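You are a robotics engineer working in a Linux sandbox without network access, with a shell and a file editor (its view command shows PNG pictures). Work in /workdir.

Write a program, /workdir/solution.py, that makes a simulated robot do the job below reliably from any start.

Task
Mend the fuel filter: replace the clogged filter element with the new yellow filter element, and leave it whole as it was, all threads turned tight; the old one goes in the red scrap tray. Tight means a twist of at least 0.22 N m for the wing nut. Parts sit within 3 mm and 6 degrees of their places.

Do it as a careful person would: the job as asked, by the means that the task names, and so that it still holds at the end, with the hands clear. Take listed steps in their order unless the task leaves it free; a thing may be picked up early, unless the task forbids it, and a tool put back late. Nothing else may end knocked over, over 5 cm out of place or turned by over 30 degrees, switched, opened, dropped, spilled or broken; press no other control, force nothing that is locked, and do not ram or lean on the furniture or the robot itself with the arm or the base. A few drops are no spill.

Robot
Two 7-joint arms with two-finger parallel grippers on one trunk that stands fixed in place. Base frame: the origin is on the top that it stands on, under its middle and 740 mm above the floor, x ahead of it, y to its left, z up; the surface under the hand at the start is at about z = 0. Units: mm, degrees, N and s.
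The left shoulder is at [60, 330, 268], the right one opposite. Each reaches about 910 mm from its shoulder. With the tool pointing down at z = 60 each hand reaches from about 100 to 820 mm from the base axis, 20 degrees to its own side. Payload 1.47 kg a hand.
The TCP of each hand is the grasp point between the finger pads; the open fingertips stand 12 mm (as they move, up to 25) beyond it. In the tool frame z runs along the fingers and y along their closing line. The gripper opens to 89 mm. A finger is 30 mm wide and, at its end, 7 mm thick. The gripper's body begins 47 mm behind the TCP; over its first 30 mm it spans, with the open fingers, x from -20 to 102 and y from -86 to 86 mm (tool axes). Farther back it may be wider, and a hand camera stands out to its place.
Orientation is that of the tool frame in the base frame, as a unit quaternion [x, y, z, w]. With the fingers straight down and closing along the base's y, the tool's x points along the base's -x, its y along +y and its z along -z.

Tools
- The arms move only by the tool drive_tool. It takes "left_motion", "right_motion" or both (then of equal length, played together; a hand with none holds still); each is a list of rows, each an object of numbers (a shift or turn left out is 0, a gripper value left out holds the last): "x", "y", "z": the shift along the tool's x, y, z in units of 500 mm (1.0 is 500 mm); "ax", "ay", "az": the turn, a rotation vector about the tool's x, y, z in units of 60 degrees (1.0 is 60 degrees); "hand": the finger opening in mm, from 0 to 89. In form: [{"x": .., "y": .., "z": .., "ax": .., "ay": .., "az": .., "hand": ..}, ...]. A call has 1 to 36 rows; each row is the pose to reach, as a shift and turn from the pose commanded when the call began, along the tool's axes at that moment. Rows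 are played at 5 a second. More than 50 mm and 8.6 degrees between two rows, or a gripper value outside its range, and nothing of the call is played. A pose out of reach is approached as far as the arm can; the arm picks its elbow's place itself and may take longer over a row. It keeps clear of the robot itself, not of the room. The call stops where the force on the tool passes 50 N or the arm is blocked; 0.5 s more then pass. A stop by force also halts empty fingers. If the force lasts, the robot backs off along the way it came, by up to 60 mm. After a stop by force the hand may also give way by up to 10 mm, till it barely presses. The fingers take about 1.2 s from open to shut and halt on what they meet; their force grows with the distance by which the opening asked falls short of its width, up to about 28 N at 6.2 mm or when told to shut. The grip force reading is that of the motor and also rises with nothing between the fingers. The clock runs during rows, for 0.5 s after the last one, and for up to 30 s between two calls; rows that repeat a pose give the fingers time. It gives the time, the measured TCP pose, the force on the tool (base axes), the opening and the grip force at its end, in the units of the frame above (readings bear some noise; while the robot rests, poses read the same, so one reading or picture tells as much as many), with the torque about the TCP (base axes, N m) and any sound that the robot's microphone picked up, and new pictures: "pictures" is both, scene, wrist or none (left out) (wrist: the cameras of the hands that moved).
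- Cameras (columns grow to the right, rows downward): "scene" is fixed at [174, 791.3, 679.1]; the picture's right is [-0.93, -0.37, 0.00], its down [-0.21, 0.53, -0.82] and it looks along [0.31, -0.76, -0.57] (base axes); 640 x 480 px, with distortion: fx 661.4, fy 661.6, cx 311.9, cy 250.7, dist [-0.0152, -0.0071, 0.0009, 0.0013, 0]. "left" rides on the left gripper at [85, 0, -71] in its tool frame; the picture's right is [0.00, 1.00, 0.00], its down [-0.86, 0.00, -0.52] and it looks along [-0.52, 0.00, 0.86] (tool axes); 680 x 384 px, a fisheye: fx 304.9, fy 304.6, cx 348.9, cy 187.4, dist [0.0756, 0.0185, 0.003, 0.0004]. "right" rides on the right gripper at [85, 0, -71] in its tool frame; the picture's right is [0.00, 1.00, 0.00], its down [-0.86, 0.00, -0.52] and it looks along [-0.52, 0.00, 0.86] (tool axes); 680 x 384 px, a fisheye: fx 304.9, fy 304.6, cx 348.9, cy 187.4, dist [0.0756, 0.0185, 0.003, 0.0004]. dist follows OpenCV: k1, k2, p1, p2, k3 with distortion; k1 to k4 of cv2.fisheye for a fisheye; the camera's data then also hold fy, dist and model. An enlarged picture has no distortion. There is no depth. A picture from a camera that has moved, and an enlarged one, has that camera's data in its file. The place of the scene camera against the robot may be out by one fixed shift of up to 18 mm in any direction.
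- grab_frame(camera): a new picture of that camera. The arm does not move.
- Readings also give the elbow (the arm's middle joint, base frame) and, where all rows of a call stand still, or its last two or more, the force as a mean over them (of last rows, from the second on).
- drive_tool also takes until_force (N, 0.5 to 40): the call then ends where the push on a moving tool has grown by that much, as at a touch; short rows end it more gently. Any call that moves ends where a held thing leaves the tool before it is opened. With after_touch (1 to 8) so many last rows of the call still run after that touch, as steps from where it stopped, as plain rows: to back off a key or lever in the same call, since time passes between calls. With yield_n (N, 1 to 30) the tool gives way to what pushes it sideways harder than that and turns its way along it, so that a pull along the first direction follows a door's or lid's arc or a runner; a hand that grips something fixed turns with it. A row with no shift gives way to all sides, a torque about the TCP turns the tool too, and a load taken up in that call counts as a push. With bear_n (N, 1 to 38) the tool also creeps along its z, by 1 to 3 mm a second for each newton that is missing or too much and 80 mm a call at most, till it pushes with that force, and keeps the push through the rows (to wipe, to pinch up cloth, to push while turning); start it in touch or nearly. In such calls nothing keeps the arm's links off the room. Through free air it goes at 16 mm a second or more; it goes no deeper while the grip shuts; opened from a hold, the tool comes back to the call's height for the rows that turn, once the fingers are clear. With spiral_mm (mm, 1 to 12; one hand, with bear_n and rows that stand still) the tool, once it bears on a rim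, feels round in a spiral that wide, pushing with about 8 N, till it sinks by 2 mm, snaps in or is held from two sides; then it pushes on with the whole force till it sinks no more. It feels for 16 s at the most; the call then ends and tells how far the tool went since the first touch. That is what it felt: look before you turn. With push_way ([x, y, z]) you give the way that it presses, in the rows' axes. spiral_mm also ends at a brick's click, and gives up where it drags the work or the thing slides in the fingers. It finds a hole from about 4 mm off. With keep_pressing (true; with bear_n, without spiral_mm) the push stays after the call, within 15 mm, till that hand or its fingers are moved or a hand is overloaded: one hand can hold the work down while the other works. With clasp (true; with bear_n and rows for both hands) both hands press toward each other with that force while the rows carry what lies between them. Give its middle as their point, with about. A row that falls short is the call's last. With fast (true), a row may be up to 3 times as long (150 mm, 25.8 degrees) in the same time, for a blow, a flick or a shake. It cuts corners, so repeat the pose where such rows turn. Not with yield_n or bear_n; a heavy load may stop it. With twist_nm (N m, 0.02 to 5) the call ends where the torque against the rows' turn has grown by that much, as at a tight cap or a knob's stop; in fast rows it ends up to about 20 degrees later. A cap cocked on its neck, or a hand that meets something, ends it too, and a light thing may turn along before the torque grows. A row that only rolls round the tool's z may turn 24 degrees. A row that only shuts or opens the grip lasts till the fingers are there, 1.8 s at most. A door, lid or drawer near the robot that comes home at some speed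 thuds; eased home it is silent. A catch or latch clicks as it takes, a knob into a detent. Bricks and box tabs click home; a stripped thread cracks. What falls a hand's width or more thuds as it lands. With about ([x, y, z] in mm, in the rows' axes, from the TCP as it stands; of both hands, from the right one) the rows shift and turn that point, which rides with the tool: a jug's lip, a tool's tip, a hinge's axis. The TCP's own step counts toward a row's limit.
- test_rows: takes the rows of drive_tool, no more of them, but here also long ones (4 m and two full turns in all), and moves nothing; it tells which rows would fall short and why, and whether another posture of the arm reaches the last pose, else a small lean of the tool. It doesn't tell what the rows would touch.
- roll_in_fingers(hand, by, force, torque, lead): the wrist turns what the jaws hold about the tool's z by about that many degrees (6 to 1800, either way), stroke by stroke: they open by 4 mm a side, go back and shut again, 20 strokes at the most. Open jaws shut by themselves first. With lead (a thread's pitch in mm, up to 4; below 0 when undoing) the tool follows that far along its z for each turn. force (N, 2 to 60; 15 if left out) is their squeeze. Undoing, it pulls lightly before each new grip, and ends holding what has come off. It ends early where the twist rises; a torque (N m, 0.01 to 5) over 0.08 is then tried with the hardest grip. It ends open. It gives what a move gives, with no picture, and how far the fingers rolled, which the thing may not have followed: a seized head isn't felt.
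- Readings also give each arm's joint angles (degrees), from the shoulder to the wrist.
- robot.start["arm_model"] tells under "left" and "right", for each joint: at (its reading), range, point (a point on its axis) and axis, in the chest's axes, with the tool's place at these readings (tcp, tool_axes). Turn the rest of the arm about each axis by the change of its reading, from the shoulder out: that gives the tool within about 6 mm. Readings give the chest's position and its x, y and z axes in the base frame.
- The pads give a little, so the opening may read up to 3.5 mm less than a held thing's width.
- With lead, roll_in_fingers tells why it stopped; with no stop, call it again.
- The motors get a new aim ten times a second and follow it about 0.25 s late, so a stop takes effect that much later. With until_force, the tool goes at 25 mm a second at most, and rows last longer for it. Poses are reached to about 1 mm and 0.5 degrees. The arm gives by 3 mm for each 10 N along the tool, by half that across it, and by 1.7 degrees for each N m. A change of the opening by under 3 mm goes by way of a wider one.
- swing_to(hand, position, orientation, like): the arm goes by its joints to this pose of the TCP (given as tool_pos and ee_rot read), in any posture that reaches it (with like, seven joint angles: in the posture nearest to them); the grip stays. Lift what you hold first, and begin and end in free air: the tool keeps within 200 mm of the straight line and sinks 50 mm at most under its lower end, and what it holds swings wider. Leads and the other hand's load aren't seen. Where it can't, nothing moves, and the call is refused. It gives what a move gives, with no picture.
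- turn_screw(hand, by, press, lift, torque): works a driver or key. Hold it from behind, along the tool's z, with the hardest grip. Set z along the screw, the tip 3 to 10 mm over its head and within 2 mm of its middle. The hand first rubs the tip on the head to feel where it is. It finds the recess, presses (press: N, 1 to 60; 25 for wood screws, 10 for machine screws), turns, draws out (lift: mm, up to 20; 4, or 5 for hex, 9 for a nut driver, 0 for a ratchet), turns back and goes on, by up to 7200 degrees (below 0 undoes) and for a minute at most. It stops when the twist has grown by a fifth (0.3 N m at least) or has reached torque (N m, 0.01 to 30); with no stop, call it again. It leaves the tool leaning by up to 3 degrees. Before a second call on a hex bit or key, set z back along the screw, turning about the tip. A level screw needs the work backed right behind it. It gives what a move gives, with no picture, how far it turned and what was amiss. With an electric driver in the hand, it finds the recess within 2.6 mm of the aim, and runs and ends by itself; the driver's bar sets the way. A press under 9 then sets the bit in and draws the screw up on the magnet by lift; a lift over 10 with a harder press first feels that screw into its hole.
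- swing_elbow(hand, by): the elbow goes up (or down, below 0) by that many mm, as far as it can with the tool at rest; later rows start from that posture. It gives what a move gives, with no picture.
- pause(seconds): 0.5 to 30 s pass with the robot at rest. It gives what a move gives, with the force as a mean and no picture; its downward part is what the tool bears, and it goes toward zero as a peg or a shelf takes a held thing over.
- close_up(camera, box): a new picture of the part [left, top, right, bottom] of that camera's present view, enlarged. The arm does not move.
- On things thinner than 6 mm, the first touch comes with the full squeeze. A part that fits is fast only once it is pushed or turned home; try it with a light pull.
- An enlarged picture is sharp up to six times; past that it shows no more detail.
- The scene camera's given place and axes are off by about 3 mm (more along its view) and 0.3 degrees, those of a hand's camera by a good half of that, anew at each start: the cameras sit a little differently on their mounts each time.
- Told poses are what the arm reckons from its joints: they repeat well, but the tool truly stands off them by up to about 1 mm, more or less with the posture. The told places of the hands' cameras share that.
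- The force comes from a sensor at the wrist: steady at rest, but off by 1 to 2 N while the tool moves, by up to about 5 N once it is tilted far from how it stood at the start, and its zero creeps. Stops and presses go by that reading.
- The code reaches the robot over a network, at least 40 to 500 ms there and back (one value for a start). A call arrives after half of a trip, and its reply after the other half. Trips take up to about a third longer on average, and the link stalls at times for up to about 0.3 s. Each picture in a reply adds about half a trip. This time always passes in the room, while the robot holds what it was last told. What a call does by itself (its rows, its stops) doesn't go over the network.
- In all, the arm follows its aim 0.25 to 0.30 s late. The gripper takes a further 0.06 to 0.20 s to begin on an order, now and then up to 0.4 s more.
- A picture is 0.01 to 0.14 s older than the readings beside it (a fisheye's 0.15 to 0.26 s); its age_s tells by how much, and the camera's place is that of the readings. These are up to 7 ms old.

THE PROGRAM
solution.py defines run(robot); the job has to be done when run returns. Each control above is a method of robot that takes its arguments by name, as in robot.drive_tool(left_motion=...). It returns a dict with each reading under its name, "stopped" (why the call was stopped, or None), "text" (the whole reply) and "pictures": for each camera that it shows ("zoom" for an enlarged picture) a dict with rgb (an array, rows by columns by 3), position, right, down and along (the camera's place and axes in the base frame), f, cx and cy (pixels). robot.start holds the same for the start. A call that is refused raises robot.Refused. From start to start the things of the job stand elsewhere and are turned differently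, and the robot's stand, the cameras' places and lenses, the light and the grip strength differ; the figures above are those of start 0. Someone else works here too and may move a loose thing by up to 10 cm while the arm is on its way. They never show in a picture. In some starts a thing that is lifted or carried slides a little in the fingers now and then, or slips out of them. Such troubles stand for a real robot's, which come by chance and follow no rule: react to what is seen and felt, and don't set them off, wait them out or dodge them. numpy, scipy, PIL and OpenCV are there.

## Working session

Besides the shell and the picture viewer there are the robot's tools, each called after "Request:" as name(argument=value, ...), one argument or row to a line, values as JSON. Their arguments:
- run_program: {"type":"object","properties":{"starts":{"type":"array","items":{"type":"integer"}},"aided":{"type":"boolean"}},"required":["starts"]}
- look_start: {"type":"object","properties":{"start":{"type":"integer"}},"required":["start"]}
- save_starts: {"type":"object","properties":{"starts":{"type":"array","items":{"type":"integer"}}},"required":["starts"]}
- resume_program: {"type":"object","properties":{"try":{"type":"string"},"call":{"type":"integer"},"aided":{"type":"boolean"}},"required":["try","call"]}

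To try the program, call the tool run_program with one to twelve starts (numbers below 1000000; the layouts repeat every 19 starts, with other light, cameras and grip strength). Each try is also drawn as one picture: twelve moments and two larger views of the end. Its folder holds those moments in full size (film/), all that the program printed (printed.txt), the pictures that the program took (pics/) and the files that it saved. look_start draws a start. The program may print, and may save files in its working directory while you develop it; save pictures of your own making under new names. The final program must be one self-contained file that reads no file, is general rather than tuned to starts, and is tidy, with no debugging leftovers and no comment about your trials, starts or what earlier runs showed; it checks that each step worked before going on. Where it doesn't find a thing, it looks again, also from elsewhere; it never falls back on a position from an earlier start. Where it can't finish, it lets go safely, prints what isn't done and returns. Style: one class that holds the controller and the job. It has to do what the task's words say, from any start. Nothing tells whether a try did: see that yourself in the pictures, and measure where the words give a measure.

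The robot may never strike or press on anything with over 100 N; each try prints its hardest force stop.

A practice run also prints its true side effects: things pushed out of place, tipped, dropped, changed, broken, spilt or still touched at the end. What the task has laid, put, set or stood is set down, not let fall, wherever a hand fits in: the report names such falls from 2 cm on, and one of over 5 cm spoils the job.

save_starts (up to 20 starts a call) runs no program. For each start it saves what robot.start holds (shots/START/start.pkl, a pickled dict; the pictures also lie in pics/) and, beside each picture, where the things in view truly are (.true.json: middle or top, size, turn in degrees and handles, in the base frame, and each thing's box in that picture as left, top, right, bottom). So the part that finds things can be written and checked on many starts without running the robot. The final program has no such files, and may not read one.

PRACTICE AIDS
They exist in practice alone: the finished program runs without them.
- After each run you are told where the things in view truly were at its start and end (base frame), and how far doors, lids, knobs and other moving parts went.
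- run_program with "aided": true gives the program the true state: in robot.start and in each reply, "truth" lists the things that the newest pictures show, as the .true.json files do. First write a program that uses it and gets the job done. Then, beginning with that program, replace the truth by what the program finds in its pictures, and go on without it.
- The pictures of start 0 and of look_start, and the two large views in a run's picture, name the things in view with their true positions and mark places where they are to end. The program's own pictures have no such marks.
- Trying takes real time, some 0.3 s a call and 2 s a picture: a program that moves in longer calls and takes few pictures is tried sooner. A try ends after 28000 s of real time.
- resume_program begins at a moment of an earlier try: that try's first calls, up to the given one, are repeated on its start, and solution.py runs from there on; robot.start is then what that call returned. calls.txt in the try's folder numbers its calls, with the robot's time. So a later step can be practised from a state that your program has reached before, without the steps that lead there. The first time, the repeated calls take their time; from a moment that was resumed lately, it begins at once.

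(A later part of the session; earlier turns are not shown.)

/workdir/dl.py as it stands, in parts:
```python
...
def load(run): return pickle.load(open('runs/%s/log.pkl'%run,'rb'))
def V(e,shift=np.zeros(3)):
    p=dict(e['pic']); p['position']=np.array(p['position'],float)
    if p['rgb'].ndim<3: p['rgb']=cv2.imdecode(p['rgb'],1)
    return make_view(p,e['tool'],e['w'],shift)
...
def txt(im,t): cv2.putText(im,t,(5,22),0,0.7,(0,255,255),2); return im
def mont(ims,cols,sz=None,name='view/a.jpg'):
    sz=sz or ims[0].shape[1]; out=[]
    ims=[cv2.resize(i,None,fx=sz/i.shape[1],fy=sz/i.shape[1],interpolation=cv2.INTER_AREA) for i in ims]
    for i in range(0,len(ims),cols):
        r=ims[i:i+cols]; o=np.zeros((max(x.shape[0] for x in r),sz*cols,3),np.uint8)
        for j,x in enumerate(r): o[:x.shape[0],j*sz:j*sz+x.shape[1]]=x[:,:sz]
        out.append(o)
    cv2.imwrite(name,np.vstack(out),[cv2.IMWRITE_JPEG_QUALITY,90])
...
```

Request:
run_program(
  starts=[1003,1001,1002,1004,3,11],
  aided=true,
)

```text
start 1003: the program ran to its end; ended at 1526 s after 1210 calls; force stops 0; side effects: none; picture: runs/020_start1003/film.png
truly, at the start (base frame, mm): yellow filter element middle [190.0, 181.0, 36.0], turned -143.0 degrees; filter canister middle [255.0, 30.0, 108.0], turned -90.0 degrees; wing nut middle [255.0, 30.0, 177.0], turned -90.0 degrees; red scrap tray top [255.0, -255.0, 4.0], turned -90.0 degrees; leaflet middle [492.0, 180.0, 133.0], turned -81.0 degrees
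truly, at the end (base frame, mm): yellow filter element middle [255.0, 30.0, 95.0], turned 104.0 degrees; filter canister middle [257.0, 21.0, 135.0], turned 150.0 degrees; wing nut middle [281.0, 270.0, 11.0], turned 180.0 degrees; clogged filter element middle [257.0, -254.0, 40.0], turned -90.0 degrees; red scrap tray top [255.0, -255.0, 4.0], turned -90.0 degrees; scrap tray middle [255.0, -255.0, 18.0], turned -90.0 degrees
Trying again: the wing nut slipped out of the fingers.
Trying again: the wing nut slipped out of the fingers.
Trying again: the fingers missed the wing nut.
Trying again: the fingers missed the wing nut.
Trying again: the right arm stopped short (stopped in row 6 (right hand): the held thing left the tool; the commanded pose is now the measured one).
Trying again: the wing nut slipped out of the fingers.
Trying again: the fingers missed the wing nut.
Trying again: the canister slipped out of the fingers.
Trying again: the canister is not where it was.
Trying again: the fingers missed the canister.
Trying again: the fingers missed the canister.
Trying again: the fingers missed the canister.
Trying again: the fingers missed the canister.
Trying again: the canister is not where it was.
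Trying again: the fingers missed the canister.
Trying again: the fingers missed the canister.
Trying again: the fingers missed the canister.
Trying again: the fingers missed the canister.
Gave up: the canister could not be brought to its place. Not done: fit the canister; screw the wing nut on tight; see that the clogged element is still in the tray.

start 1001: the program ran to its end; ended at 630 s after 655 calls; force stops 0; side effects: none; picture: runs/020_start1001/film.png
truly, at the start (base frame, mm): yellow filter element middle [290.0, 231.0, 36.0], turned -38.0 degrees; filter canister middle [305.0, 30.0, 108.0], turned -90.0 degrees; wing nut middle [305.0, 30.0, 177.0], turned -90.0 degrees; red scrap tray top [305.0, -255.0, 4.0], turned -90.0 degrees; leaflet middle [599.0, 160.0, 133.0], turned -93.0 degrees
truly, at the end (base frame, mm): yellow filter element middle [277.0, -136.0, 36.0], turned -150.0 degrees; spring plate middle [431.0, -2.0, 9.0], turned -173.0 degrees; filter canister middle [402.0, 210.0, 58.0], turned -90.0 degrees; wing nut middle [459.0, -151.0, 11.0], turned 31.0 degrees; clogged filter element middle [306.0, -256.0, 40.0], turned -94.0 degrees; red scrap tray top [305.0, -255.0, 4.0], turned -90.0 degrees; scrap tray middle [305.0, -255.0, 18.0], turned -90.0 degrees
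Trying again: the new element slipped out of the fingers.
Trying again: the new element slipped out of the fingers.
Trying again: row 1 steps farther than a row can; nothing moved.
Trying again: the right arm has no way to [300, -300, 400].
Trying again: the right arm has no way to [300, -300, 400].
Trying again: the right arm has no way to [300, -300, 400].
Trying again: the right arm has no way to [300, -300, 400].
Trying again: the right arm has no way to [300, -300, 400].
Trying again: the right arm has no way to [300, -300, 400].
Trying again: the right arm has no way to [300, -300, 400].
Trying again: the right arm has no way to [300, -300, 400].
Trying again: the right arm has no way to [300, -300, 400].
Trying again: the right arm has no way to [300, -300, 400].
Trying again: the right arm has no way to [300, -300, 400].
Gave up: the new element could not be brought to its place. Not done: fit the new element; fit the spring plate; fit the canister; screw the wing nut on tight; see that the clogged element is still in the tray.

start 1002: the program ran to its end; ended at 1251 s after 734 calls; force stops 0; side effects: filter element old was dropped, not set down; picture: runs/020_start1002/film.png
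truly, at the start (base frame, mm): yellow filter element middle [245.0, 202.0, 36.0], turned -141.0 degrees; filter canister middle [305.0, -20.0, 108.0], turned -90.0 degrees; wing nut middle [305.0, -20.0, 177.0], turned -90.0 degrees; red scrap tray top [305.0, -305.0, 4.0], turned -90.0 degrees; leaflet middle [526.0, 183.0, 133.0], turned -78.0 degrees; scrap tray middle [305.0, -305.0, 18.0], turned -90.0 degrees
truly, at the end (base frame, mm): filter canister middle [306.0, -20.0, 108.0], turned 154.0 degrees; wing nut middle [524.0, -29.0, 12.0], turned -97.0 degrees; clogged filter element middle [307.0, -306.0, 40.0], turned -90.0 degrees; red scrap tray top [305.0, -305.0, 4.0], turned -90.0 degrees; scrap tray middle [305.0, -305.0, 18.0], turned -90.0 degrees
Trying again: the wing nut slipped out of the fingers.
Trying again: the fingers missed the wing nut.
Trying again: the fingers missed the wing nut.
Trying again: the fingers missed the wing nut.
Trying again: the right arm stopped short (stopped in row 3 (right hand): the held thing left the tool; the commanded pose is now the measured one).
Trying again: the fingers missed the wing nut.
Trying again: the clogged element slipped out of the fingers.
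Trying again: the canister slipped out of the fingers.
Trying again: the canister slipped out of the fingers.
Trying again: the wing nut slipped out of the fingers.
Gave up: the wing nut is nowhere to be seen. Not done: screw the wing nut on tight; see that the clogged element is still in the tray.

start 1004: the program ran to its end; ended at 1686 s after 1084 calls; force stops 0; side effects: none; picture: runs/020_start1004/film.png
truly, at the start (base frame, mm): yellow filter element middle [223.0, 166.0, 36.0], turned 90.0 degrees; filter canister middle [255.0, 30.0, 108.0], turned -90.0 degrees; wing nut middle [255.0, 30.0, 177.0], turned -90.0 degrees; red scrap tray top [255.0, -255.0, 4.0], turned -90.0 degrees; leaflet middle [542.0, 233.0, 133.0], turned -86.0 degrees; scrap tray middle [255.0, -255.0, 18.0], turned -90.0 degrees
truly, at the end (base frame, mm): yellow filter element middle [255.0, 30.0, 94.0], turned -178.0 degrees; spring plate middle [304.0, 183.0, 9.0], turned -106.0 degrees; filter canister middle [310.0, 270.0, 58.0], turned -76.0 degrees; wing nut middle [431.0, -121.0, 11.0], turned 3.0 degrees; clogged filter element middle [259.0, -256.0, 40.0], turned -90.0 degrees; scrap tray middle [255.0, -255.0, 18.0], turned -90.0 degrees
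Trying again: the canister slipped out of the fingers.
Trying again: the canister slipped out of the fingers.
Trying again: the left arm stopped short (out of reach).
Trying again: the new element slipped out of the fingers.
Trying again: the spring plate slipped out of the fingers.
Gave up: the spring plate could not be brought to its place. Not done: fit the spring plate; fit the canister; screw the wing nut on tight; see that the clogged element is still in the tray.

start 3: the program ran to its end; ended at 1065 s after 674 calls; force stops 0; side effects: none; picture: runs/020_start3/film.png
truly, at the start (base frame, mm): yellow filter element middle [177.0, 318.0, 36.0], turned -22.0 degrees; filter canister middle [305.0, 130.0, 108.0], turned -90.0 degrees; wing nut middle [305.0, 130.0, 177.0], turned -90.0 degrees; red scrap tray top [305.0, -155.0, 4.0], turned -90.0 degrees; leaflet middle [524.0, 349.0, 133.0], turned -77.0 degrees
truly, at the end (base frame, mm): yellow filter element middle [305.0, 131.0, 94.0], turned -172.0 degrees; filter canister middle [306.0, 130.0, 108.0], turned -91.0 degrees; wing nut middle [305.0, 130.0, 177.0], turned -87.0 degrees; clogged filter element middle [305.0, -156.0, 40.0], turned -90.0 degrees; red scrap tray top [305.0, -155.0, 4.0], turned -90.0 degrees; leaflet middle [528.0, 351.0, 133.0], turned -76.0 degrees; scrap tray middle [305.0, -155.0, 18.0], turned -90.0 degrees
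Trying again: the wing nut slipped out of the fingers.
Trying again: the spring plate slipped out of the fingers.
The filter is mended.

start 11: the program ran to its end; ended at 790 s after 476 calls; force stops 0; side effects: none; picture: runs/020_start11/film.png
truly, at the start (base frame, mm): yellow filter element middle [209.0, 266.0, 36.0], turned -102.0 degrees; filter canister middle [305.0, -20.0, 108.0], turned -90.0 degrees; wing nut middle [305.0, -20.0, 177.0], turned -90.0 degrees; red scrap tray top [305.0, -305.0, 4.0], turned -90.0 degrees; leaflet middle [536.0, -24.0, 133.0], turned -92.0 degrees; scrap tray middle [305.0, -305.0, 18.0], turned -90.0 degrees
truly, at the end (base frame, mm): yellow filter element middle [305.0, -20.0, 94.0], turned -101.0 degrees; filter canister middle [306.0, -20.0, 108.0], turned -90.0 degrees; wing nut middle [305.0, -20.0, 177.0], turned -85.0 degrees; clogged filter element middle [305.0, -306.0, 40.0], turned -90.0 degrees; red scrap tray top [305.0, -305.0, 4.0], turned -90.0 degrees; scrap tray middle [305.0, -305.0, 18.0], turned -90.0 degrees
Trying again: the fingers missed the new element.
Trying again: the spring plate slipped out of the fingers.
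The filter is mended.
```

```bash
cd /workdir && grep -v "  over\|  touch\|  seat\|twist\|spiral" runs/020_start1003/log.txt | cut -c1-200 | sed 's/np.float64//g'
```

```text
[36|31] filter [255.  31.] -96 shift [ 3.  -0.7 -2. ] tray [ 254. -252.] new ([192.5, 183.5, 36.0], 0.0, 0) ([190.0, 181.0, 36.0], 0.0, 0, -143.0)
[69|61] filter [254.8  30.6] -96 shift [ 0.8 -0.3 -1.9] tray [ 254. -252.] new ([192.5, 183.5, 36.0], 0.0, 0) ([190.0, 181.0, 36.0], 0.0, 0, -143.0)
[70|63] grip wing nut right [255.0, 31.0, 193.0, -90.0, 0.0] 19
[182|102] DROP wing nut [328. -34. 211. -11.  -0.] foot 185
[185|104] SETBACK the wing nut slipped out of the fingers
[204|121]   examine right [352.0, 44.0, 18.0] ([353.9, 43.0, 9.6], -1.3, 1) ([354.0, 42.0, 11.0], 0.0, 0, 31.0)
[204|121] grip wing nut right False 19
[204|121] RAKE ([353.9, 43.0, 10.8], -0.0, 0)
[231|129]   raked None [371.  11.  37. -64.   0.]
[244|141]   examine right [368.0, 15.0, 11.0] ([373.0, 3.9, 8.6], -2.2, 0) ([372.0, 3.0, 11.0], 0.0, 0, 31.0)
[244|141] grip wing nut right False 19
[244|141] RAKE ([373.0, 3.9, 10.8], -0.0, 0)
[268|147]   raked None [ 363.  -37.   30. -103.   15.]
[280|158]   examine right [366.0, -27.0, 11.0] ([375.2, -14.0, 7.7], -1.9, 90) ([375.0, -14.0, 9.0], -7.0, 90, -16.0)
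[292|160] grip wing nut right [373.0, -23.0, 28.0, -106.0, 45.0] 49
[305|168]   stop stopped in row 5 (right hand): the held thing left the tool; [ 373.  -23.   40. -106.   45.] 0.0
[305|168] SETBACK the wing nut slipped out of the fingers
[323|185]   examine right [356.0, 4.0, 18.0] ([354.1, -1.2, 7.0], -2.5, 90) ([354.0, -1.0, 9.0], -7.0, 90, -65.0)
[339|189] grip wing nut right [351.0, -3.0, 26.0, 25.0, 0.0] 49
[351|196] SETBACK the fingers missed the wing nut
[370|214]   examine right [356.0, -4.0, 18.0] ([355.2, -4.3, 7.8], -1.9, 88) ([356.0, -5.0, 9.0], -7.0, 90, -62.0)
[382|216] grip wing nut right [352.0, -6.0, 27.0, 28.0, 0.0] 49
[394|223] SETBACK the fingers missed the wing nut
[414|241]   examine right [356.0, -8.0, 18.0] ([357.6, -8.0, 7.0], -2.7, 89) ([358.0, -9.0, 9.0], -7.0, 90, -59.0)
[414|241] grip wing nut right False 49
[414|241] RAKE ([357.6, -8.0, 9.7], 0.0, 89)
[437|247]   raked None [375. -42.  42. -64.  -0.]
[450|259]   examine right [371.0, -36.0, 10.0] ([376.7, -46.6, 7.3], -2.2, 90) ([377.0, -47.0, 9.0], -7.0, 90, -60.0)
[465|263] grip wing nut right [373.0, -49.0, 28.0, 30.0, -30.0] 49
[479|271]   stop stopped in row 6 (right hand): the held thing left the tool; [371. -49.  47.  30. -30.] 12.9
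[479|271] SETBACK the right arm stopped short (stopped in row 6 (right hand): the held thing left the tool; the commanded pose is now the measured one)
[528|313]   examine right [476.0, -140.0, 18.0] ([471.9, -140.5, 9.4], -1.7, 2) ([472.0, -141.0, 11.0], 0.0, 0, 99.0)
[542|315] grip wing nut right [472.0, -141.0, 27.0, -81.0, 0.0] 19
[557|323]   stop stopped in row 15 (right hand): the held thing left the tool [ 472. -140.   89.  -81.   -0.] 0.0
[557|323] SETBACK the wing nut slipped out of the fingers
[582|343]   examine right [544.0, -124.0, 18.0] ([544.1, -126.4, 10.1], -0.8, 1) ([544.0, -127.0, 11.0], 0.0, 0, 114.0)
[603|348] grip wing nut right [536.0, -130.0, 29.0, 25.0, -30.0] 49
[615|355] SETBACK the fingers missed the wing nut
[634|372]   examine right [464.0, -168.0, 18.0] ([462.9, -165.4, 9.6], -1.3, 1) ([463.0, -167.0, 11.0], 0.0, 0, 114.0)
[645|374] grip wing nut right [463.0, -165.0, 27.0, -66.0, 0.0] 19
[689|401] grip canister right [255.0, 31.0, 138.0, 0.0, 0.0] 72
[730|425] grip spring plate right [255.0, 31.0, 160.0, 0.0, 0.0] 20
[766|449] grip clogged element right [255.0, 31.0, 133.0, 0.0, 0.0] 56
[812|479] grip new element right [192.0, 183.0, 75.0, 0.0, 0.0] 56
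[854|506] grip spring plate right [368.0, -89.0, 30.0, 0.0, 0.0] 20
[891|531] grip canister right [310.0, 181.0, 88.0, 0.0, 0.0] 72
[911|544] DROP canister [260.  48. 288.  -0.   0.] foot 199
[914|546] SETBACK the canister slipped out of the fingers
[927|559]   examine right [255.0, 31.0, 135.0] None ([257.0, 38.0, 135.0], 68.0, 14, -86.0)
[948|577]   examine right [268.0, 132.0, 46.0] ([259.7, 55.7, 46.4], 6.3, 86) ([257.0, 38.0, 135.0], 68.0, 14, -86.0)
[948|577] grip canister right False 72
[948|577] RAKE ([259.7, 55.7, 50.1], 10.0, 86)
[975|594]   examine right [288.0, 42.0, 50.0] None ([257.0, 21.0, 135.0], 66.0, 15, 150.0)
[991|608]   examine right [180.0, 100.0, 46.0] None ([257.0, 21.0, 135.0], 66.0, 15, 150.0)
[1018|663]   examine left [4.0, 640.0, 46.0] ([-19.8, 720.0, 84.9], 30.4, 69) ([257.0, 21.0, 135.0], 66.0, 15, 150.0)
[1027|666] grip canister left [-20.0, 733.0, 96.0, 270.0, 0.0] 72
[1029|669] SETBACK the canister is not where it was
[1044|686]   examine left [0.0, 776.0, 46.0] ([-32.4, 779.8, 58.3], 11.3, 112) ([257.0, 21.0, 135.0], 66.0, 15, 150.0)
[1049|688] grip canister left [-19.0, 780.0, 59.0, 180.0, 0.0] 72
[1058|694] SETBACK the fingers missed the canister
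[1076|711]   examine left [-12.0, 776.0, 46.0] ([-35.5, 772.1, 55.7], 4.8, 125) ([257.0, 21.0, 135.0], 66.0, 15, 150.0)
[1080|713] grip canister left [-36.0, 787.0, 48.0, 270.0, -30.0] 72
[1090|719] SETBACK the fingers missed the canister
[1108|736]   examine left [8.0, 776.0, 46.0] None ([257.0, 21.0, 135.0], 66.0, 15, 150.0)
[1131|752]   examine left [268.0, -124.0, 46.0] None ([257.0, 21.0, 135.0], 66.0, 15, 150.0)
[1144|762]   examine left [540.0, -244.0, 46.0] None ([257.0, 21.0, 135.0], 66.0, 15, 150.0)
[1167|778]   examine left [0.0, 684.0, 46.0] ([-37.0, 725.0, 47.5], 0.3, 112) ([257.0, 21.0, 135.0], 66.0, 15, 150.0)
[1174|780] grip canister left [-24.0, 725.0, 48.0, 180.0, 0.0] 72
[1184|786] SETBACK the fingers missed the canister
[1201|803]   examine left [-4.0, 776.0, 46.0] ([-36.8, 782.6, 50.7], 3.9, 112) ([257.0, 21.0, 135.0], 66.0, 15, 150.0)
[1208|805] grip canister left [-24.0, 783.0, 48.0, 180.0, 0.0] 72
[1218|811] SETBACK the fingers missed the canister
[1235|828]   examine left [-4.0, 776.0, 46.0] ([-36.1, 785.3, 51.7], 4.9, 111) ([257.0, 21.0, 135.0], 66.0, 15, 150.0)
[1249|838] grip canister right False 72
[1249|838] RAKE ([-36.1, 785.3, 46.8], 0.0, 111)
[1302|954]   examine left [-68.0, 785.0, 47.0] ([-54.7, 757.9, 88.9], 45.8, 103) ([257.0, 21.0, 135.0], 66.0, 15, 150.0)
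[1310|957] grip canister left [-41.0, 758.0, 92.0, 180.0, 0.0] 72
[1312|960] SETBACK the canister is not where it was
[1327|977]   examine left [-8.0, 776.0, 46.0] ([-29.2, 778.7, 64.8], 13.9, 125) ([257.0, 21.0, 135.0], 66.0, 15, 150.0)
[1332|979] grip canister left [-29.0, 793.0, 62.0, 270.0, -30.0] 72
[1341|985] SETBACK the fingers missed the canister
[1358|1002]   examine left [4.0, 776.0, 46.0] ([-36.4, 784.6, 45.8], -1.6, 113) ([257.0, 21.0, 135.0], 66.0, 15, 150.0)
[1362|1004] grip canister left [-24.0, 785.0, 48.0, 180.0, 0.0] 72
[1372|1010] SETBACK the fingers missed the canister
[1389|1027]   examine left [-8.0, 776.0, 46.0] ([-31.9, 777.7, 63.5], 12.6, 125) ([257.0, 21.0, 135.0], 66.0, 15, 150.0)
[1394|1031] grip canister left [-32.0, 792.0, 61.0, 270.0, -30.0] 72
[1404|1037] SETBACK the fingers missed the canister
[1421|1054]   examine left [-4.0, 776.0, 46.0] ([-36.2, 784.9, 51.7], 5.0, 111) ([257.0, 21.0, 135.0], 66.0, 15, 150.0)
[1425|1056] grip canister left [-23.0, 785.0, 48.0, 180.0, 0.0] 72
[1435|1062] SETBACK the fingers missed the canister
[1453|1079]   examine left [-8.0, 776.0, 46.0] ([-38.3, 780.6, 48.5], 2.0, 111) ([257.0, 21.0, 135.0], 66.0, 15, 150.0)
[1466|1089] grip canister right False 72
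[1466|1089] RAKE ([-38.3, 780.6, 46.6], 0.0, 111)
[1516|1205]   examine left [-70.0, 781.0, 47.0] ([-58.6, 754.6, 83.0], 40.0, 103) ([257.0, 21.0, 135.0], 66.0, 15, 150.0)
[1516|1205] SETBACK the canister could not be brought to its place
[1526|1210] {'swing_to': 2, 'drive_tool': 502, 'pause': 161, 'grab_frame': 27, 'test_rows': 403, 'close_up': 115} cpu 220
```

```bash
cd /workdir && f(){ grep -v "  touch\|  seat\|twist\|spiral\|filter \[" runs/$1/log.txt | cut -c1-190; }; f 020_start1001 | sed -n '8,32p'; echo; f 020_start1002 | grep -v "  over"
```

```text
[327|179]   over [306.0, -256.0, 78.0, 0.0, -0.0]
[348|191] grip new element right [289.0, 233.0, 75.0, 0.0, 0.0] 56
[369|203] DROP new element [300.  84. 256.   0.  -0.] foot 181
[372|205] SETBACK the new element slipped out of the fingers
[387|218]   examine right [304.0, 30.0, 112.0] None ([173.0, 145.0, 28.0], -3.0, 90, 3.0)
[403|232]   examine right [172.0, 124.0, 30.0] ([172.7, 145.3, 27.6], -0.4, 90) ([173.0, 145.0, 28.0], -3.0, 90, 3.0)
[412|234] grip new element right [174.0, 125.0, 32.0, -87.0, 60.0] 56
[427|242]   stop stopped in row 12 (right hand): the held thing left the tool [173. 126.  81. -87.  60.] 0.0
[427|242] SETBACK the new element slipped out of the fingers
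[448|259]   examine right [172.0, 140.0, 30.0] ([171.8, 145.4, 26.9], -1.2, 90) ([172.0, 145.0, 27.0], -7.0, 90, 4.0)
[455|261] grip new element right [173.0, 125.0, 32.0, -86.0, 60.0] 56
[476|272]   slid [ 4.2  0.  -2.5] pitch -32 ([171.1, 145.3, 156.2], 126.8, 92) ([172.0, 145.0, 152.0], 118.0, 90, 4.0)
[485|277]   short ['right hand out of reach, approached as far as the arm can: row 9 (row 9: joint 3, 5 at its end (1 is at the shoulder); short by 3.0 mm and 8.0 degrees)']
[487|279] SETBACK row 1 steps farther than a row can; nothing moved
[489|282]   slid [-6.7  0.   0.1] pitch -27 ([307.7, -132.0, 242.7], 197.4, 44) ([303.0, -131.0, 238.0], 186.0, 137, -170.0)
[586|541] SETBACK the right arm has no way to [300, -300, 400]
[590|552] SETBACK the right arm has no way to [300, -300, 400]
[594|563] SETBACK the right arm has no way to [300, -300, 400]
[598|574] SETBACK the right arm has no way to [300, -300, 400]
[601|585] SETBACK the right arm has no way to [300, -300, 400]
[605|596] SETBACK the right arm has no way to [300, -300, 400]
[609|607] SETBACK the right arm has no way to [300, -300, 400]
[612|618] SETBACK the right arm has no way to [300, -300, 400]
[616|629] SETBACK the right arm has no way to [300, -300, 400]
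[620|640] SETBACK the right arm has no way to [300, -300, 400]

[74|64] grip wing nut right [305.0, -20.0, 193.0, -90.0, 0.0] 19
[186|101] DROP wing nut [377. -81. 218.  14.  -0.] foot 190
[189|103] SETBACK the wing nut slipped out of the fingers
[207|120]   examine right [352.0, -176.0, 18.0] ([352.9, -178.8, 9.5], 0.0, 90) ([353.0, -178.0, 9.0], -7.0, 90, -132.0)
[219|122] grip wing nut right [352.0, -178.0, 27.0, -222.0, 15.0] 49
[232|129] SETBACK the fingers missed the wing nut
[252|147]   examine right [372.0, -176.0, 18.0] ([371.7, -179.0, 9.4], -0.2, 89) ([372.0, -178.0, 9.0], -7.0, 90, -150.0)
[264|149] grip wing nut right [373.0, -182.0, 26.0, -239.0, 0.0] 49
[276|156] SETBACK the fingers missed the wing nut
[296|174]   examine right [384.0, -176.0, 18.0] ([385.8, -174.6, 9.5], 0.0, 90) ([385.0, -174.0, 9.0], -7.0, 90, -144.0)
[308|176] grip wing nut right [389.0, -178.0, 28.0, -234.0, -30.0] 49
[320|183]   stop stopped in row 1 (right hand): the held thing left the tool; [ 389. -179.   31. -233.  -30.] 3.6
[320|183] SETBACK the fingers missed the wing nut
[339|200]   examine right [372.0, -152.0, 18.0] ([369.3, -153.3, 8.8], -0.7, 90) ([369.0, -153.0, 9.0], -7.0, 90, 153.0)
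[349|202] grip wing nut right [365.0, -162.0, 28.0, -117.0, 45.0] 49
[363|210]   stop stopped in row 3 (right hand): the held thing left the tool; [ 365. -162.   33. -117.   45.] 34.4
[363|210] SETBACK the right arm stopped short (stopped in row 3 (right hand): the held thing left the tool; the commanded pose is now the measured one)
[381|227]   examine right [372.0, -132.0, 18.0] ([370.5, -136.2, 8.7], -0.8, 90) ([371.0, -135.0, 9.0], -7.0, 90, 121.0)
[381|227] grip wing nut right False 49
[381|227] RAKE ([370.5, -136.2, 9.5], 0.0, 90)
[410|234]   raked None [ 400. -159.   42. -218.   -0.]
[423|245]   examine right [395.0, -156.0, 10.0] ([394.7, -155.6, 8.9], -0.7, 90) ([395.0, -155.0, 9.0], -7.0, 90, 119.0)
[437|247] grip wing nut right [388.0, -159.0, 27.0, 29.0, -15.0] 49
[449|254] SETBACK the fingers missed the wing nut
[469|271]   examine right [416.0, -140.0, 18.0] ([416.0, -138.8, 10.9], 0.0, 1) ([416.0, -138.0, 11.0], 0.0, 0, 50.0)
[480|273] grip wing nut right [416.0, -139.0, 27.0, -130.0, 0.0] 19
[524|298] grip canister right [305.0, -20.0, 138.0, 0.0, 0.0] 72
[563|322] grip spring plate right [305.0, -20.0, 160.0, 0.0, 0.0] 20
[602|346] grip clogged element right [305.0, -20.0, 133.0, 0.0, 0.0] 56
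[622|358] DROP clogged element [ 308. -260.  295.   -0.   -0.] foot 220
[626|360] SETBACK the clogged element slipped out of the fingers
[647|380]   examine right [304.0, -256.0, 30.0] ([307.8, -260.9, 39.8], 3.7, 0) ([308.0, -260.0, 40.0], 4.0, 0, -90.0)
[653|382] grip clogged element right [308.0, -261.0, 79.0, 0.0, 0.0] 56
[699|412] grip new element right [246.0, 202.0, 75.0, 0.0, 0.0] 56
[743|438] grip spring plate right [461.0, -270.0, 30.0, 0.0, 0.0] 20
[783|462] grip canister right [340.0, 150.0, 88.0, 0.0, 0.0] 72
[804|475] DROP canister [317.  40. 276.  -0.   0.] foot 189
[807|477] SETBACK the canister slipped out of the fingers
[824|493]   examine right [560.0, -316.0, 46.0] None ([191.0, 249.0, 36.0], -14.0, 90, -180.0)
[849|510]   examine right [212.0, 276.0, 46.0] ([191.2, 248.1, 35.9], -0.3, 90) ([191.0, 249.0, 36.0], -14.0, 90, -180.0)
[858|512] grip canister right [191.0, 231.0, 41.0, -270.0, -30.0] 72
[884|527]   stop stopped in row 1 (right hand): the held thing left the tool; [ 276.  238.  200. -150.   60.] 0.0
[884|527] SETBACK the canister slipped out of the fingers
[903|544]   examine right [228.0, 216.0, 46.0] ([221.3, 212.9, 35.7], -0.4, 90) ([221.0, 213.0, 36.0], -14.0, 90, -63.0)
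[923|552] grip canister right [206.0, 205.0, 41.0, 28.0, -30.0] 72
[952|567]   slid [ 4.8  0.  -2.3] pitch 60 ([280.4, 240.0, 188.4], 130.3, 0) ([281.0, 240.0, 182.0], 124.0, 0, 154.0)
[978|583] grip canister right [281.0, 240.0, 94.0, 0.0, 0.0] 72
[1016|606]   slid [-0.1  0.   2.7] pitch 0 ([303.2, -20.0, 110.7], 52.6, 0) ([306.0, -20.0, 108.0], 50.0, 0, 154.0)
[1025|614] grip wing nut right [460.0, -149.0, 27.0, -29.0, 0.0] 19
[1041|622]   stop stopped in row 19 (right hand): the held thing left the tool [ 461. -150.  110.  -29.    0.] 0.0
[1041|622] SETBACK the wing nut slipped out of the fingers
[1066|640]   examine right [524.0, -48.0, 18.0] None ([524.0, -29.0, 12.0], -4.0, 90, -97.0)
[1089|649]   examine right [688.0, 308.0, 18.0] None ([524.0, -29.0, 12.0], -4.0, 90, -97.0)
[1126|676]   examine left [305.0, -20.0, 196.0] None ([524.0, -29.0, 12.0], -4.0, 90, -97.0)
[1126|676]   examine left [692.0, 168.0, 18.0] None ([524.0, -29.0, 12.0], -4.0, 90, -97.0)
[1155|689]   examine left [476.0, 356.0, 18.0] None ([524.0, -29.0, 12.0], -4.0, 90, -97.0)
[1173|700]   examine left [260.0, 35.0, 24.0] None ([524.0, -29.0, 12.0], -4.0, 90, -97.0)
[1191|710]   examine left [350.0, 35.0, 24.0] None ([524.0, -29.0, 12.0], -4.0, 90, -97.0)
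[1214|721]   examine left [260.0, -75.0, 24.0] None ([524.0, -29.0, 12.0], -4.0, 90, -97.0)
[1235|731]   examine left [350.0, -75.0, 24.0] None ([524.0, -29.0, 12.0], -4.0, 90, -97.0)
[1235|731] SETBACK the wing nut is nowhere to be seen
[1250|734] {'swing_to': 2, 'drive_tool': 389, 'pause': 127, 'grab_frame': 21, 'test_rows': 100, 'close_up': 95} cpu 160
```

```bash
cd /workdir && f(){ grep -v "  touch\|  seat\|twist\|spiral\|filter \[" runs/$1/log.txt | cut -c1-190; }; f 020_start1004 | head -66
```

```text
[70|64] grip wing nut right [255.0, 30.0, 193.0, -90.0, 0.0] 19
[185|104]   over [430.0, -120.0, 27.0, 0.0, -0.0]
[203|116] grip canister right [255.0, 30.0, 138.0, 0.0, 0.0] 72
[222|128] DROP canister [274. 113. 280.  -0.   0.] foot 192
[226|130] SETBACK the canister slipped out of the fingers
[254|172]   examine right [184.0, 416.0, 46.0] ([177.0, 397.0, 35.3], -0.7, 90) ([176.0, 397.0, 36.0], -14.0, 90, -10.0)
[265|210] grip canister left False 72
[265|210] RAKE ([177.0, 397.0, 36.1], 0.0, 90)
[285|218]   raked None [214. 415.  92. 206. -15.]
[297|229]   examine left [205.0, 411.0, 36.0] ([193.3, 398.1, 35.2], -0.9, 90) ([193.0, 398.0, 35.0], -7.0, 90, -9.0)
[304|239] grip canister left [191.0, 386.0, 42.0, 81.0, 15.0] 72
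[324|251] DROP canister [300. 278. 201. 116.  55.] foot 123
[327|253] SETBACK the canister slipped out of the fingers
[344|270]   examine left [304.0, 236.0, 46.0] ([304.2, 226.8, 35.1], -1.1, 90) ([304.0, 227.0, 36.0], -11.0, 90, 9.0)
[350|272] grip canister left [306.0, 214.0, 42.0, 99.0, 15.0] 72
[370|284]   over [312.0, 266.0, 79.0, 120.0, 60.0]
[374|287]   short ["left hand out of reach, approached as far as the arm can: row 6 (row 6: the arm would meet the robot's body; short by 6.0 mm and 0.0 degrees)"]
[375|288]   short ["left hand out of reach, approached as far as the arm can: row 1 (row 1: the arm would meet the robot's body; short by 4.0 mm and 0.0 degrees)"]
[375|289]   short ["left hand out of reach, approached as far as the arm can: row 1 (row 1: the arm would meet the robot's body; short by 4.0 mm and 0.0 degrees)"]
[375|289] SETBACK the left arm stopped short (out of reach)
[380|296]   over [310.0, 265.0, 79.0, 90.0, 60.0]
[401|312]   examine left [311.0, 270.0, 67.0] ([315.4, 245.9, 35.3], -0.7, 90) ([314.0, 247.0, 36.0], -8.0, 90, 1.0)
[408|314] grip canister left [316.0, 230.0, 42.0, 91.0, -15.0] 72
[428|326]   over [309.0, 271.0, 82.0, 120.0, 60.0]
[429|328]   slid [ 5.6  0.  -2.7] pitch 75 ([310.9, 270.3, 197.2], 131.8, 15) ([311.0, 270.0, 190.0], 123.0, 15, -45.0)
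[431|332]   over [310.0, 272.0, 76.0, 90.0, 60.0]
[442|338]   slid [-2.3  0.   2. ] pitch 74 ([309.9, 269.7, 69.4], 4.2, 14) ([310.0, 270.0, 65.0], -2.0, 15, -74.0)
[455|350]   examine left [310.0, 270.0, 69.0] ([311.5, 283.6, 57.8], -0.3, 0) ([311.0, 284.0, 58.0], 0.0, 0, -76.0)
[470|355] grip canister right [312.0, 284.0, 88.0, 0.0, 0.0] 72
[488|367]   over [309.0, 270.0, 88.0, 0.0, -0.0]
[504|378] grip spring plate right [255.0, 30.0, 160.0, 0.0, 0.0] 20
[520|390]   over [400.0, -30.0, 30.0, 0.0, 0.0]
[537|402] grip clogged element right [255.0, 30.0, 133.0, 0.0, 0.0] 56
[561|420]   over [258.0, -256.0, 79.0, 0.0, 0.0]
[580|432] grip new element right [221.0, 162.0, 75.0, 0.0, 0.0] 56
[598|445] DROP new element [239.  99. 258.   0.   0.] foot 183
[601|447] SETBACK the new element slipped out of the fingers
[628|469]   examine right [160.0, 180.0, 30.0] ([154.2, 179.4, 27.1], -0.9, 90) ([154.0, 179.0, 28.0], -1.0, 90, 41.0)
[636|471] grip new element right [165.0, 167.0, 35.0, -230.0, -15.0] 56
[660|484]   over [370.0, 147.0, 59.0, -90.0, 60.0]
[661|486]   slid [ 4.   0.  -1.4] pitch 75 ([369.6, 150.8, 171.0], 129.2, 15) ([370.0, 150.0, 166.0], 124.0, 165, 178.0)
[663|488]   over [370.0, 147.0, 55.0, -90.0, 60.0]
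[664|490]   slid [-4.8  0.   2.7] pitch 75 ([369.9, 149.8, 161.6], 119.7, 15) ([370.0, 149.0, 162.0], 120.0, 165, 178.0)
[665|492]   over [370.0, 147.0, 60.0, -90.0, 60.0]
[666|494]   slid [ 3.1  0.  -1.8] pitch 75 ([369.6, 149.9, 169.9], 128.0, 15) ([370.0, 149.0, 167.0], 125.0, 165, 178.0)
[688|508]   examine right [370.0, 150.0, 45.0] ([372.0, 133.1, 34.9], -1.4, 1) ([371.0, 134.0, 36.0], 0.0, 180, -178.0)
[693|510] grip new element right [372.0, 133.0, 75.0, 0.0, 0.0] 56
[733|537] grip spring plate right [399.0, -30.0, 30.0, 0.0, 0.0] 20
[754|551] DROP spring plate [292.  14. 217.  -0.   0.] foot 187
[757|553] SETBACK the spring plate slipped out of the fingers
[775|567]   examine right [255.0, 30.0, 147.0] None ([333.0, -36.0, 13.0], -16.0, 126, -135.0)
[789|581]   examine right [336.0, -40.0, 15.0] ([333.7, -36.7, 12.7], -1.2, 126) ([333.0, -36.0, 13.0], -16.0, 126, -135.0)
[789|581] grip spring plate right False 20
[789|581] RAKE ([333.7, -36.7, 13.9], 0.0, 126)
[809|587]   raked None [372. -37.  34.   0.  -0.]
[820|598]   examine right [365.0, -37.0, 14.0] ([328.8, -22.1, 9.1], 0.9, 178) ([329.0, -22.0, 9.0], 0.0, 180, -121.0)
[828|600] grip spring plate right [333.0, -22.0, 31.0, -180.0, -15.0] 41.5
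[855|617]   over [172.0, 199.0, 29.0, -150.0, 60.0]
[878|633]   examine right [190.0, 209.0, 18.0] ([206.7, 217.2, 8.2], 0.0, 179) ([207.0, 217.0, 9.0], 0.0, 180, -99.0)
[899|641] grip spring plate right [199.0, 213.0, 29.0, 30.0, -30.0] 41.5
[930|657]   over [172.0, 199.0, 30.0, -150.0, 60.0]
[953|673]   examine right [190.0, 210.0, 20.0] ([211.9, 224.6, 8.4], 0.2, 179) ([212.0, 225.0, 9.0], 0.0, 180, 56.0)
[976|681] grip spring plate right [206.0, 219.0, 29.0, 45.0, -30.0] 41.5
[1008|703]   over [354.0, -69.0, 33.0, -150.0, 45.0]
[1030|719]   examine right [371.0, -60.0, 17.0] ([389.9, -48.3, 8.2], -0.1, 178) ([390.0, -48.0, 9.0], 0.0, 180, -141.0)
[1046|722] grip spring plate right [384.0, -54.0, 30.0, 45.0, -30.0] 41.5
```

```bash
cd /workdir && rm -f view/a.jpg && cat > t23.py <<'E'
from dl import *
ims=[]
for spec in sys.argv[1:]:
    r,a,b=spec.split(':')
    for e in load(r):
        if float(a)<=e['time']<=float(b):
            v=V(e); ims.append(txt(cv2.resize(v.rgb[:,:,::-1],None,fx=1,fy=1).copy(),'%s %d %s'%(r[-4:],e['time'],e['tag'])))
mont(ims,4,380)
E
python t23.py 020_start1003:915:950 020_start1002:1042:1067; grep -v "  touch\|  seat\|twist\|spiral\|filter \[\|  over" runs/020_start3/log.txt | cut -c1-170; grep -A3 -B2 "missed" runs/020_start11/log.txt | cut -c1-200;  grep "filter \[" runs/020_start11/log.txt
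```

```text
[70|63] grip wing nut right [305.0, 130.0, 193.0, -90.0, 0.0] 19
[184|100] DROP wing nut [426.  29. 214.   0.  -0.] foot 187
[187|102] SETBACK the wing nut slipped out of the fingers
[203|119]   examine right [424.0, 28.0, 18.0] ([426.2, 28.3, 10.5], -0.3, 0) ([426.0, 28.0, 11.0], 0.0, 0, 9.0)
[215|121] grip wing nut right [426.0, 28.0, 27.0, 9.0, 0.0] 19
[255|146] grip canister right [305.0, 130.0, 138.0, 0.0, 0.0] 72
[293|169] grip spring plate right [305.0, 130.0, 160.0, 0.0, 0.0] 20
[308|180] DROP spring plate [321. 192. 221.  13.  -0.] foot 191
[311|182] SETBACK the spring plate slipped out of the fingers
[333|215]   examine left [460.0, 524.0, 15.0] None ([446.0, 232.0, 21.0], -2.0, 46, -72.0)
[342|221]   examine right [692.0, 552.0, 15.0] None ([446.0, 232.0, 21.0], -2.0, 46, -72.0)
[356|235]   examine right [452.0, 248.0, 15.0] ([446.8, 231.7, 20.1], -0.5, 46) ([446.0, 232.0, 21.0], -2.0, 46, -72.0)
[356|235] grip spring plate right False 20
[356|235] RAKE ([446.8, 231.7, 20.6], 0.0, 46)
[376|242]   raked None [409. 231.  35.   0. -15.]
[387|253]   examine right [415.0, 232.0, 21.0] ([447.2, 234.0, 18.6], -1.2, 42) ([446.0, 234.0, 20.0], -4.0, 42, -72.0)
[387|253] grip spring plate right False 20
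[387|253] RAKE ([447.2, 234.0, 19.8], 0.0, 42)
[407|260]   raked None [409. 236.  38.   0. -15.]
[418|271]   examine right [416.0, 234.0, 20.0] ([430.0, 230.3, 7.5], -1.1, 2) ([430.0, 230.0, 9.0], 0.0, 0, -61.0)
[418|271] grip spring plate right False 20
[418|271] RAKE ([430.0, 230.3, 8.0], -0.0, 0)
[440|277]   raked None [404. 200.  30.   6. -15.]
[451|288]   examine right [410.0, 206.0, 8.0] ([429.2, 226.8, 6.9], -1.1, 0) ([429.0, 227.0, 9.0], 0.0, 0, -60.0)
[451|288] grip spring plate right False 20
[451|288] RAKE ([429.2, 226.8, 8.0], 0.0, 0)
[473|294]   raked None [403. 196.  28.   6. -15.]
[485|305]   examine right [410.0, 202.0, 8.0] ([430.0, 225.0, 5.6], -2.7, 1) ([429.0, 225.0, 9.0], 0.0, 0, -59.0)
[485|305] grip spring plate right False 20
[485|305] RAKE ([430.0, 225.0, 8.0], -0.0, 0)
[510|312]   raked None [403. 196.  40.   6. -15.]
[523|324]   examine right [410.0, 200.0, 8.0] ([417.2, 199.0, 6.6], -1.7, 1) ([417.0, 199.0, 9.0], 0.0, 0, -50.0)
[523|324] grip spring plate right False 20
[523|324] RAKE ([417.2, 199.0, 8.0], 0.0, 0)
[546|331]   raked None [419. 158.  38. -90.  31.]
[560|343]   examine right [417.0, 167.0, 8.0] ([416.3, 155.4, 6.3], -1.9, 1) ([416.0, 155.0, 9.0], 0.0, 0, -50.0)
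[566|345] grip spring plate right [416.0, 155.0, 30.0, -75.0, 0.0] 20
[609|370] grip clogged element right [305.0, 130.0, 133.0, 0.0, 0.0] 56
[672|462] grip new element right [181.0, 325.0, 73.0, -195.0, -30.0] 56
[721|488] grip new element right [429.0, 89.0, 75.0, 15.0, 0.0] 56
[762|515] grip spring plate right [340.0, 271.0, 30.0, 0.0, 0.0] 20
[798|539] grip canister right [460.0, -119.0, 88.0, 0.0, 0.0] 72
[858|568] grip wing nut right [461.0, 1.0, 27.0, -0.0, 0.0] 19
[896|592] grip wing nut right [305.0, 130.0, 201.0, -61.0, 0.0] 19
[1013|623]   stop stopped in row 21 (right hand): the torque grew by the amoun [306. 130. 193. -95.  -0.] 17.6
[1065|674] {'swing_to': 2, 'drive_tool': 337, 'pause': 109, 'grab_frame': 10, 'test_rows': 146, 'close_up': 70} cpu 85
[314|186]   touch foot 3.9 [-0.0, 0.0, 1.0]
[324|196] grip new element right [208.0, 268.0, 75.0, 30.0, 0.0] 56
[333|202] SETBACK the fingers missed the new element
[350|219]   examine right [244.0, 204.0, 30.0] ([268.7, 203.9, 34.4], -1.7, 0) ([269.0, 204.0, 36.0], 0.0, 0, -101.0)
[355|221] grip new element right [269.0, 204.0, 75.0, 0.0, 0.0] 56
[388|239]   touch foot 57.7 [-0.0, 0.0, 1.0]
[38|32] filter [305.5 -20.1] -90 shift [-0.2 -0.2  2.7] tray [ 302. -306.] new ([207.7, 267.9, 36.0], 0.0, 0) ([209.0, 266.0, 36.0], 0.0, 0, -102.0)
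[69|62] filter [304.8 -19.6] -90 shift [-0.9 -0.2  0.9] tray [ 302. -306.] new ([207.7, 267.9, 36.0], 0.0, 0) ([209.0, 266.0, 36.0], 0.0, 0, -102.0)
```

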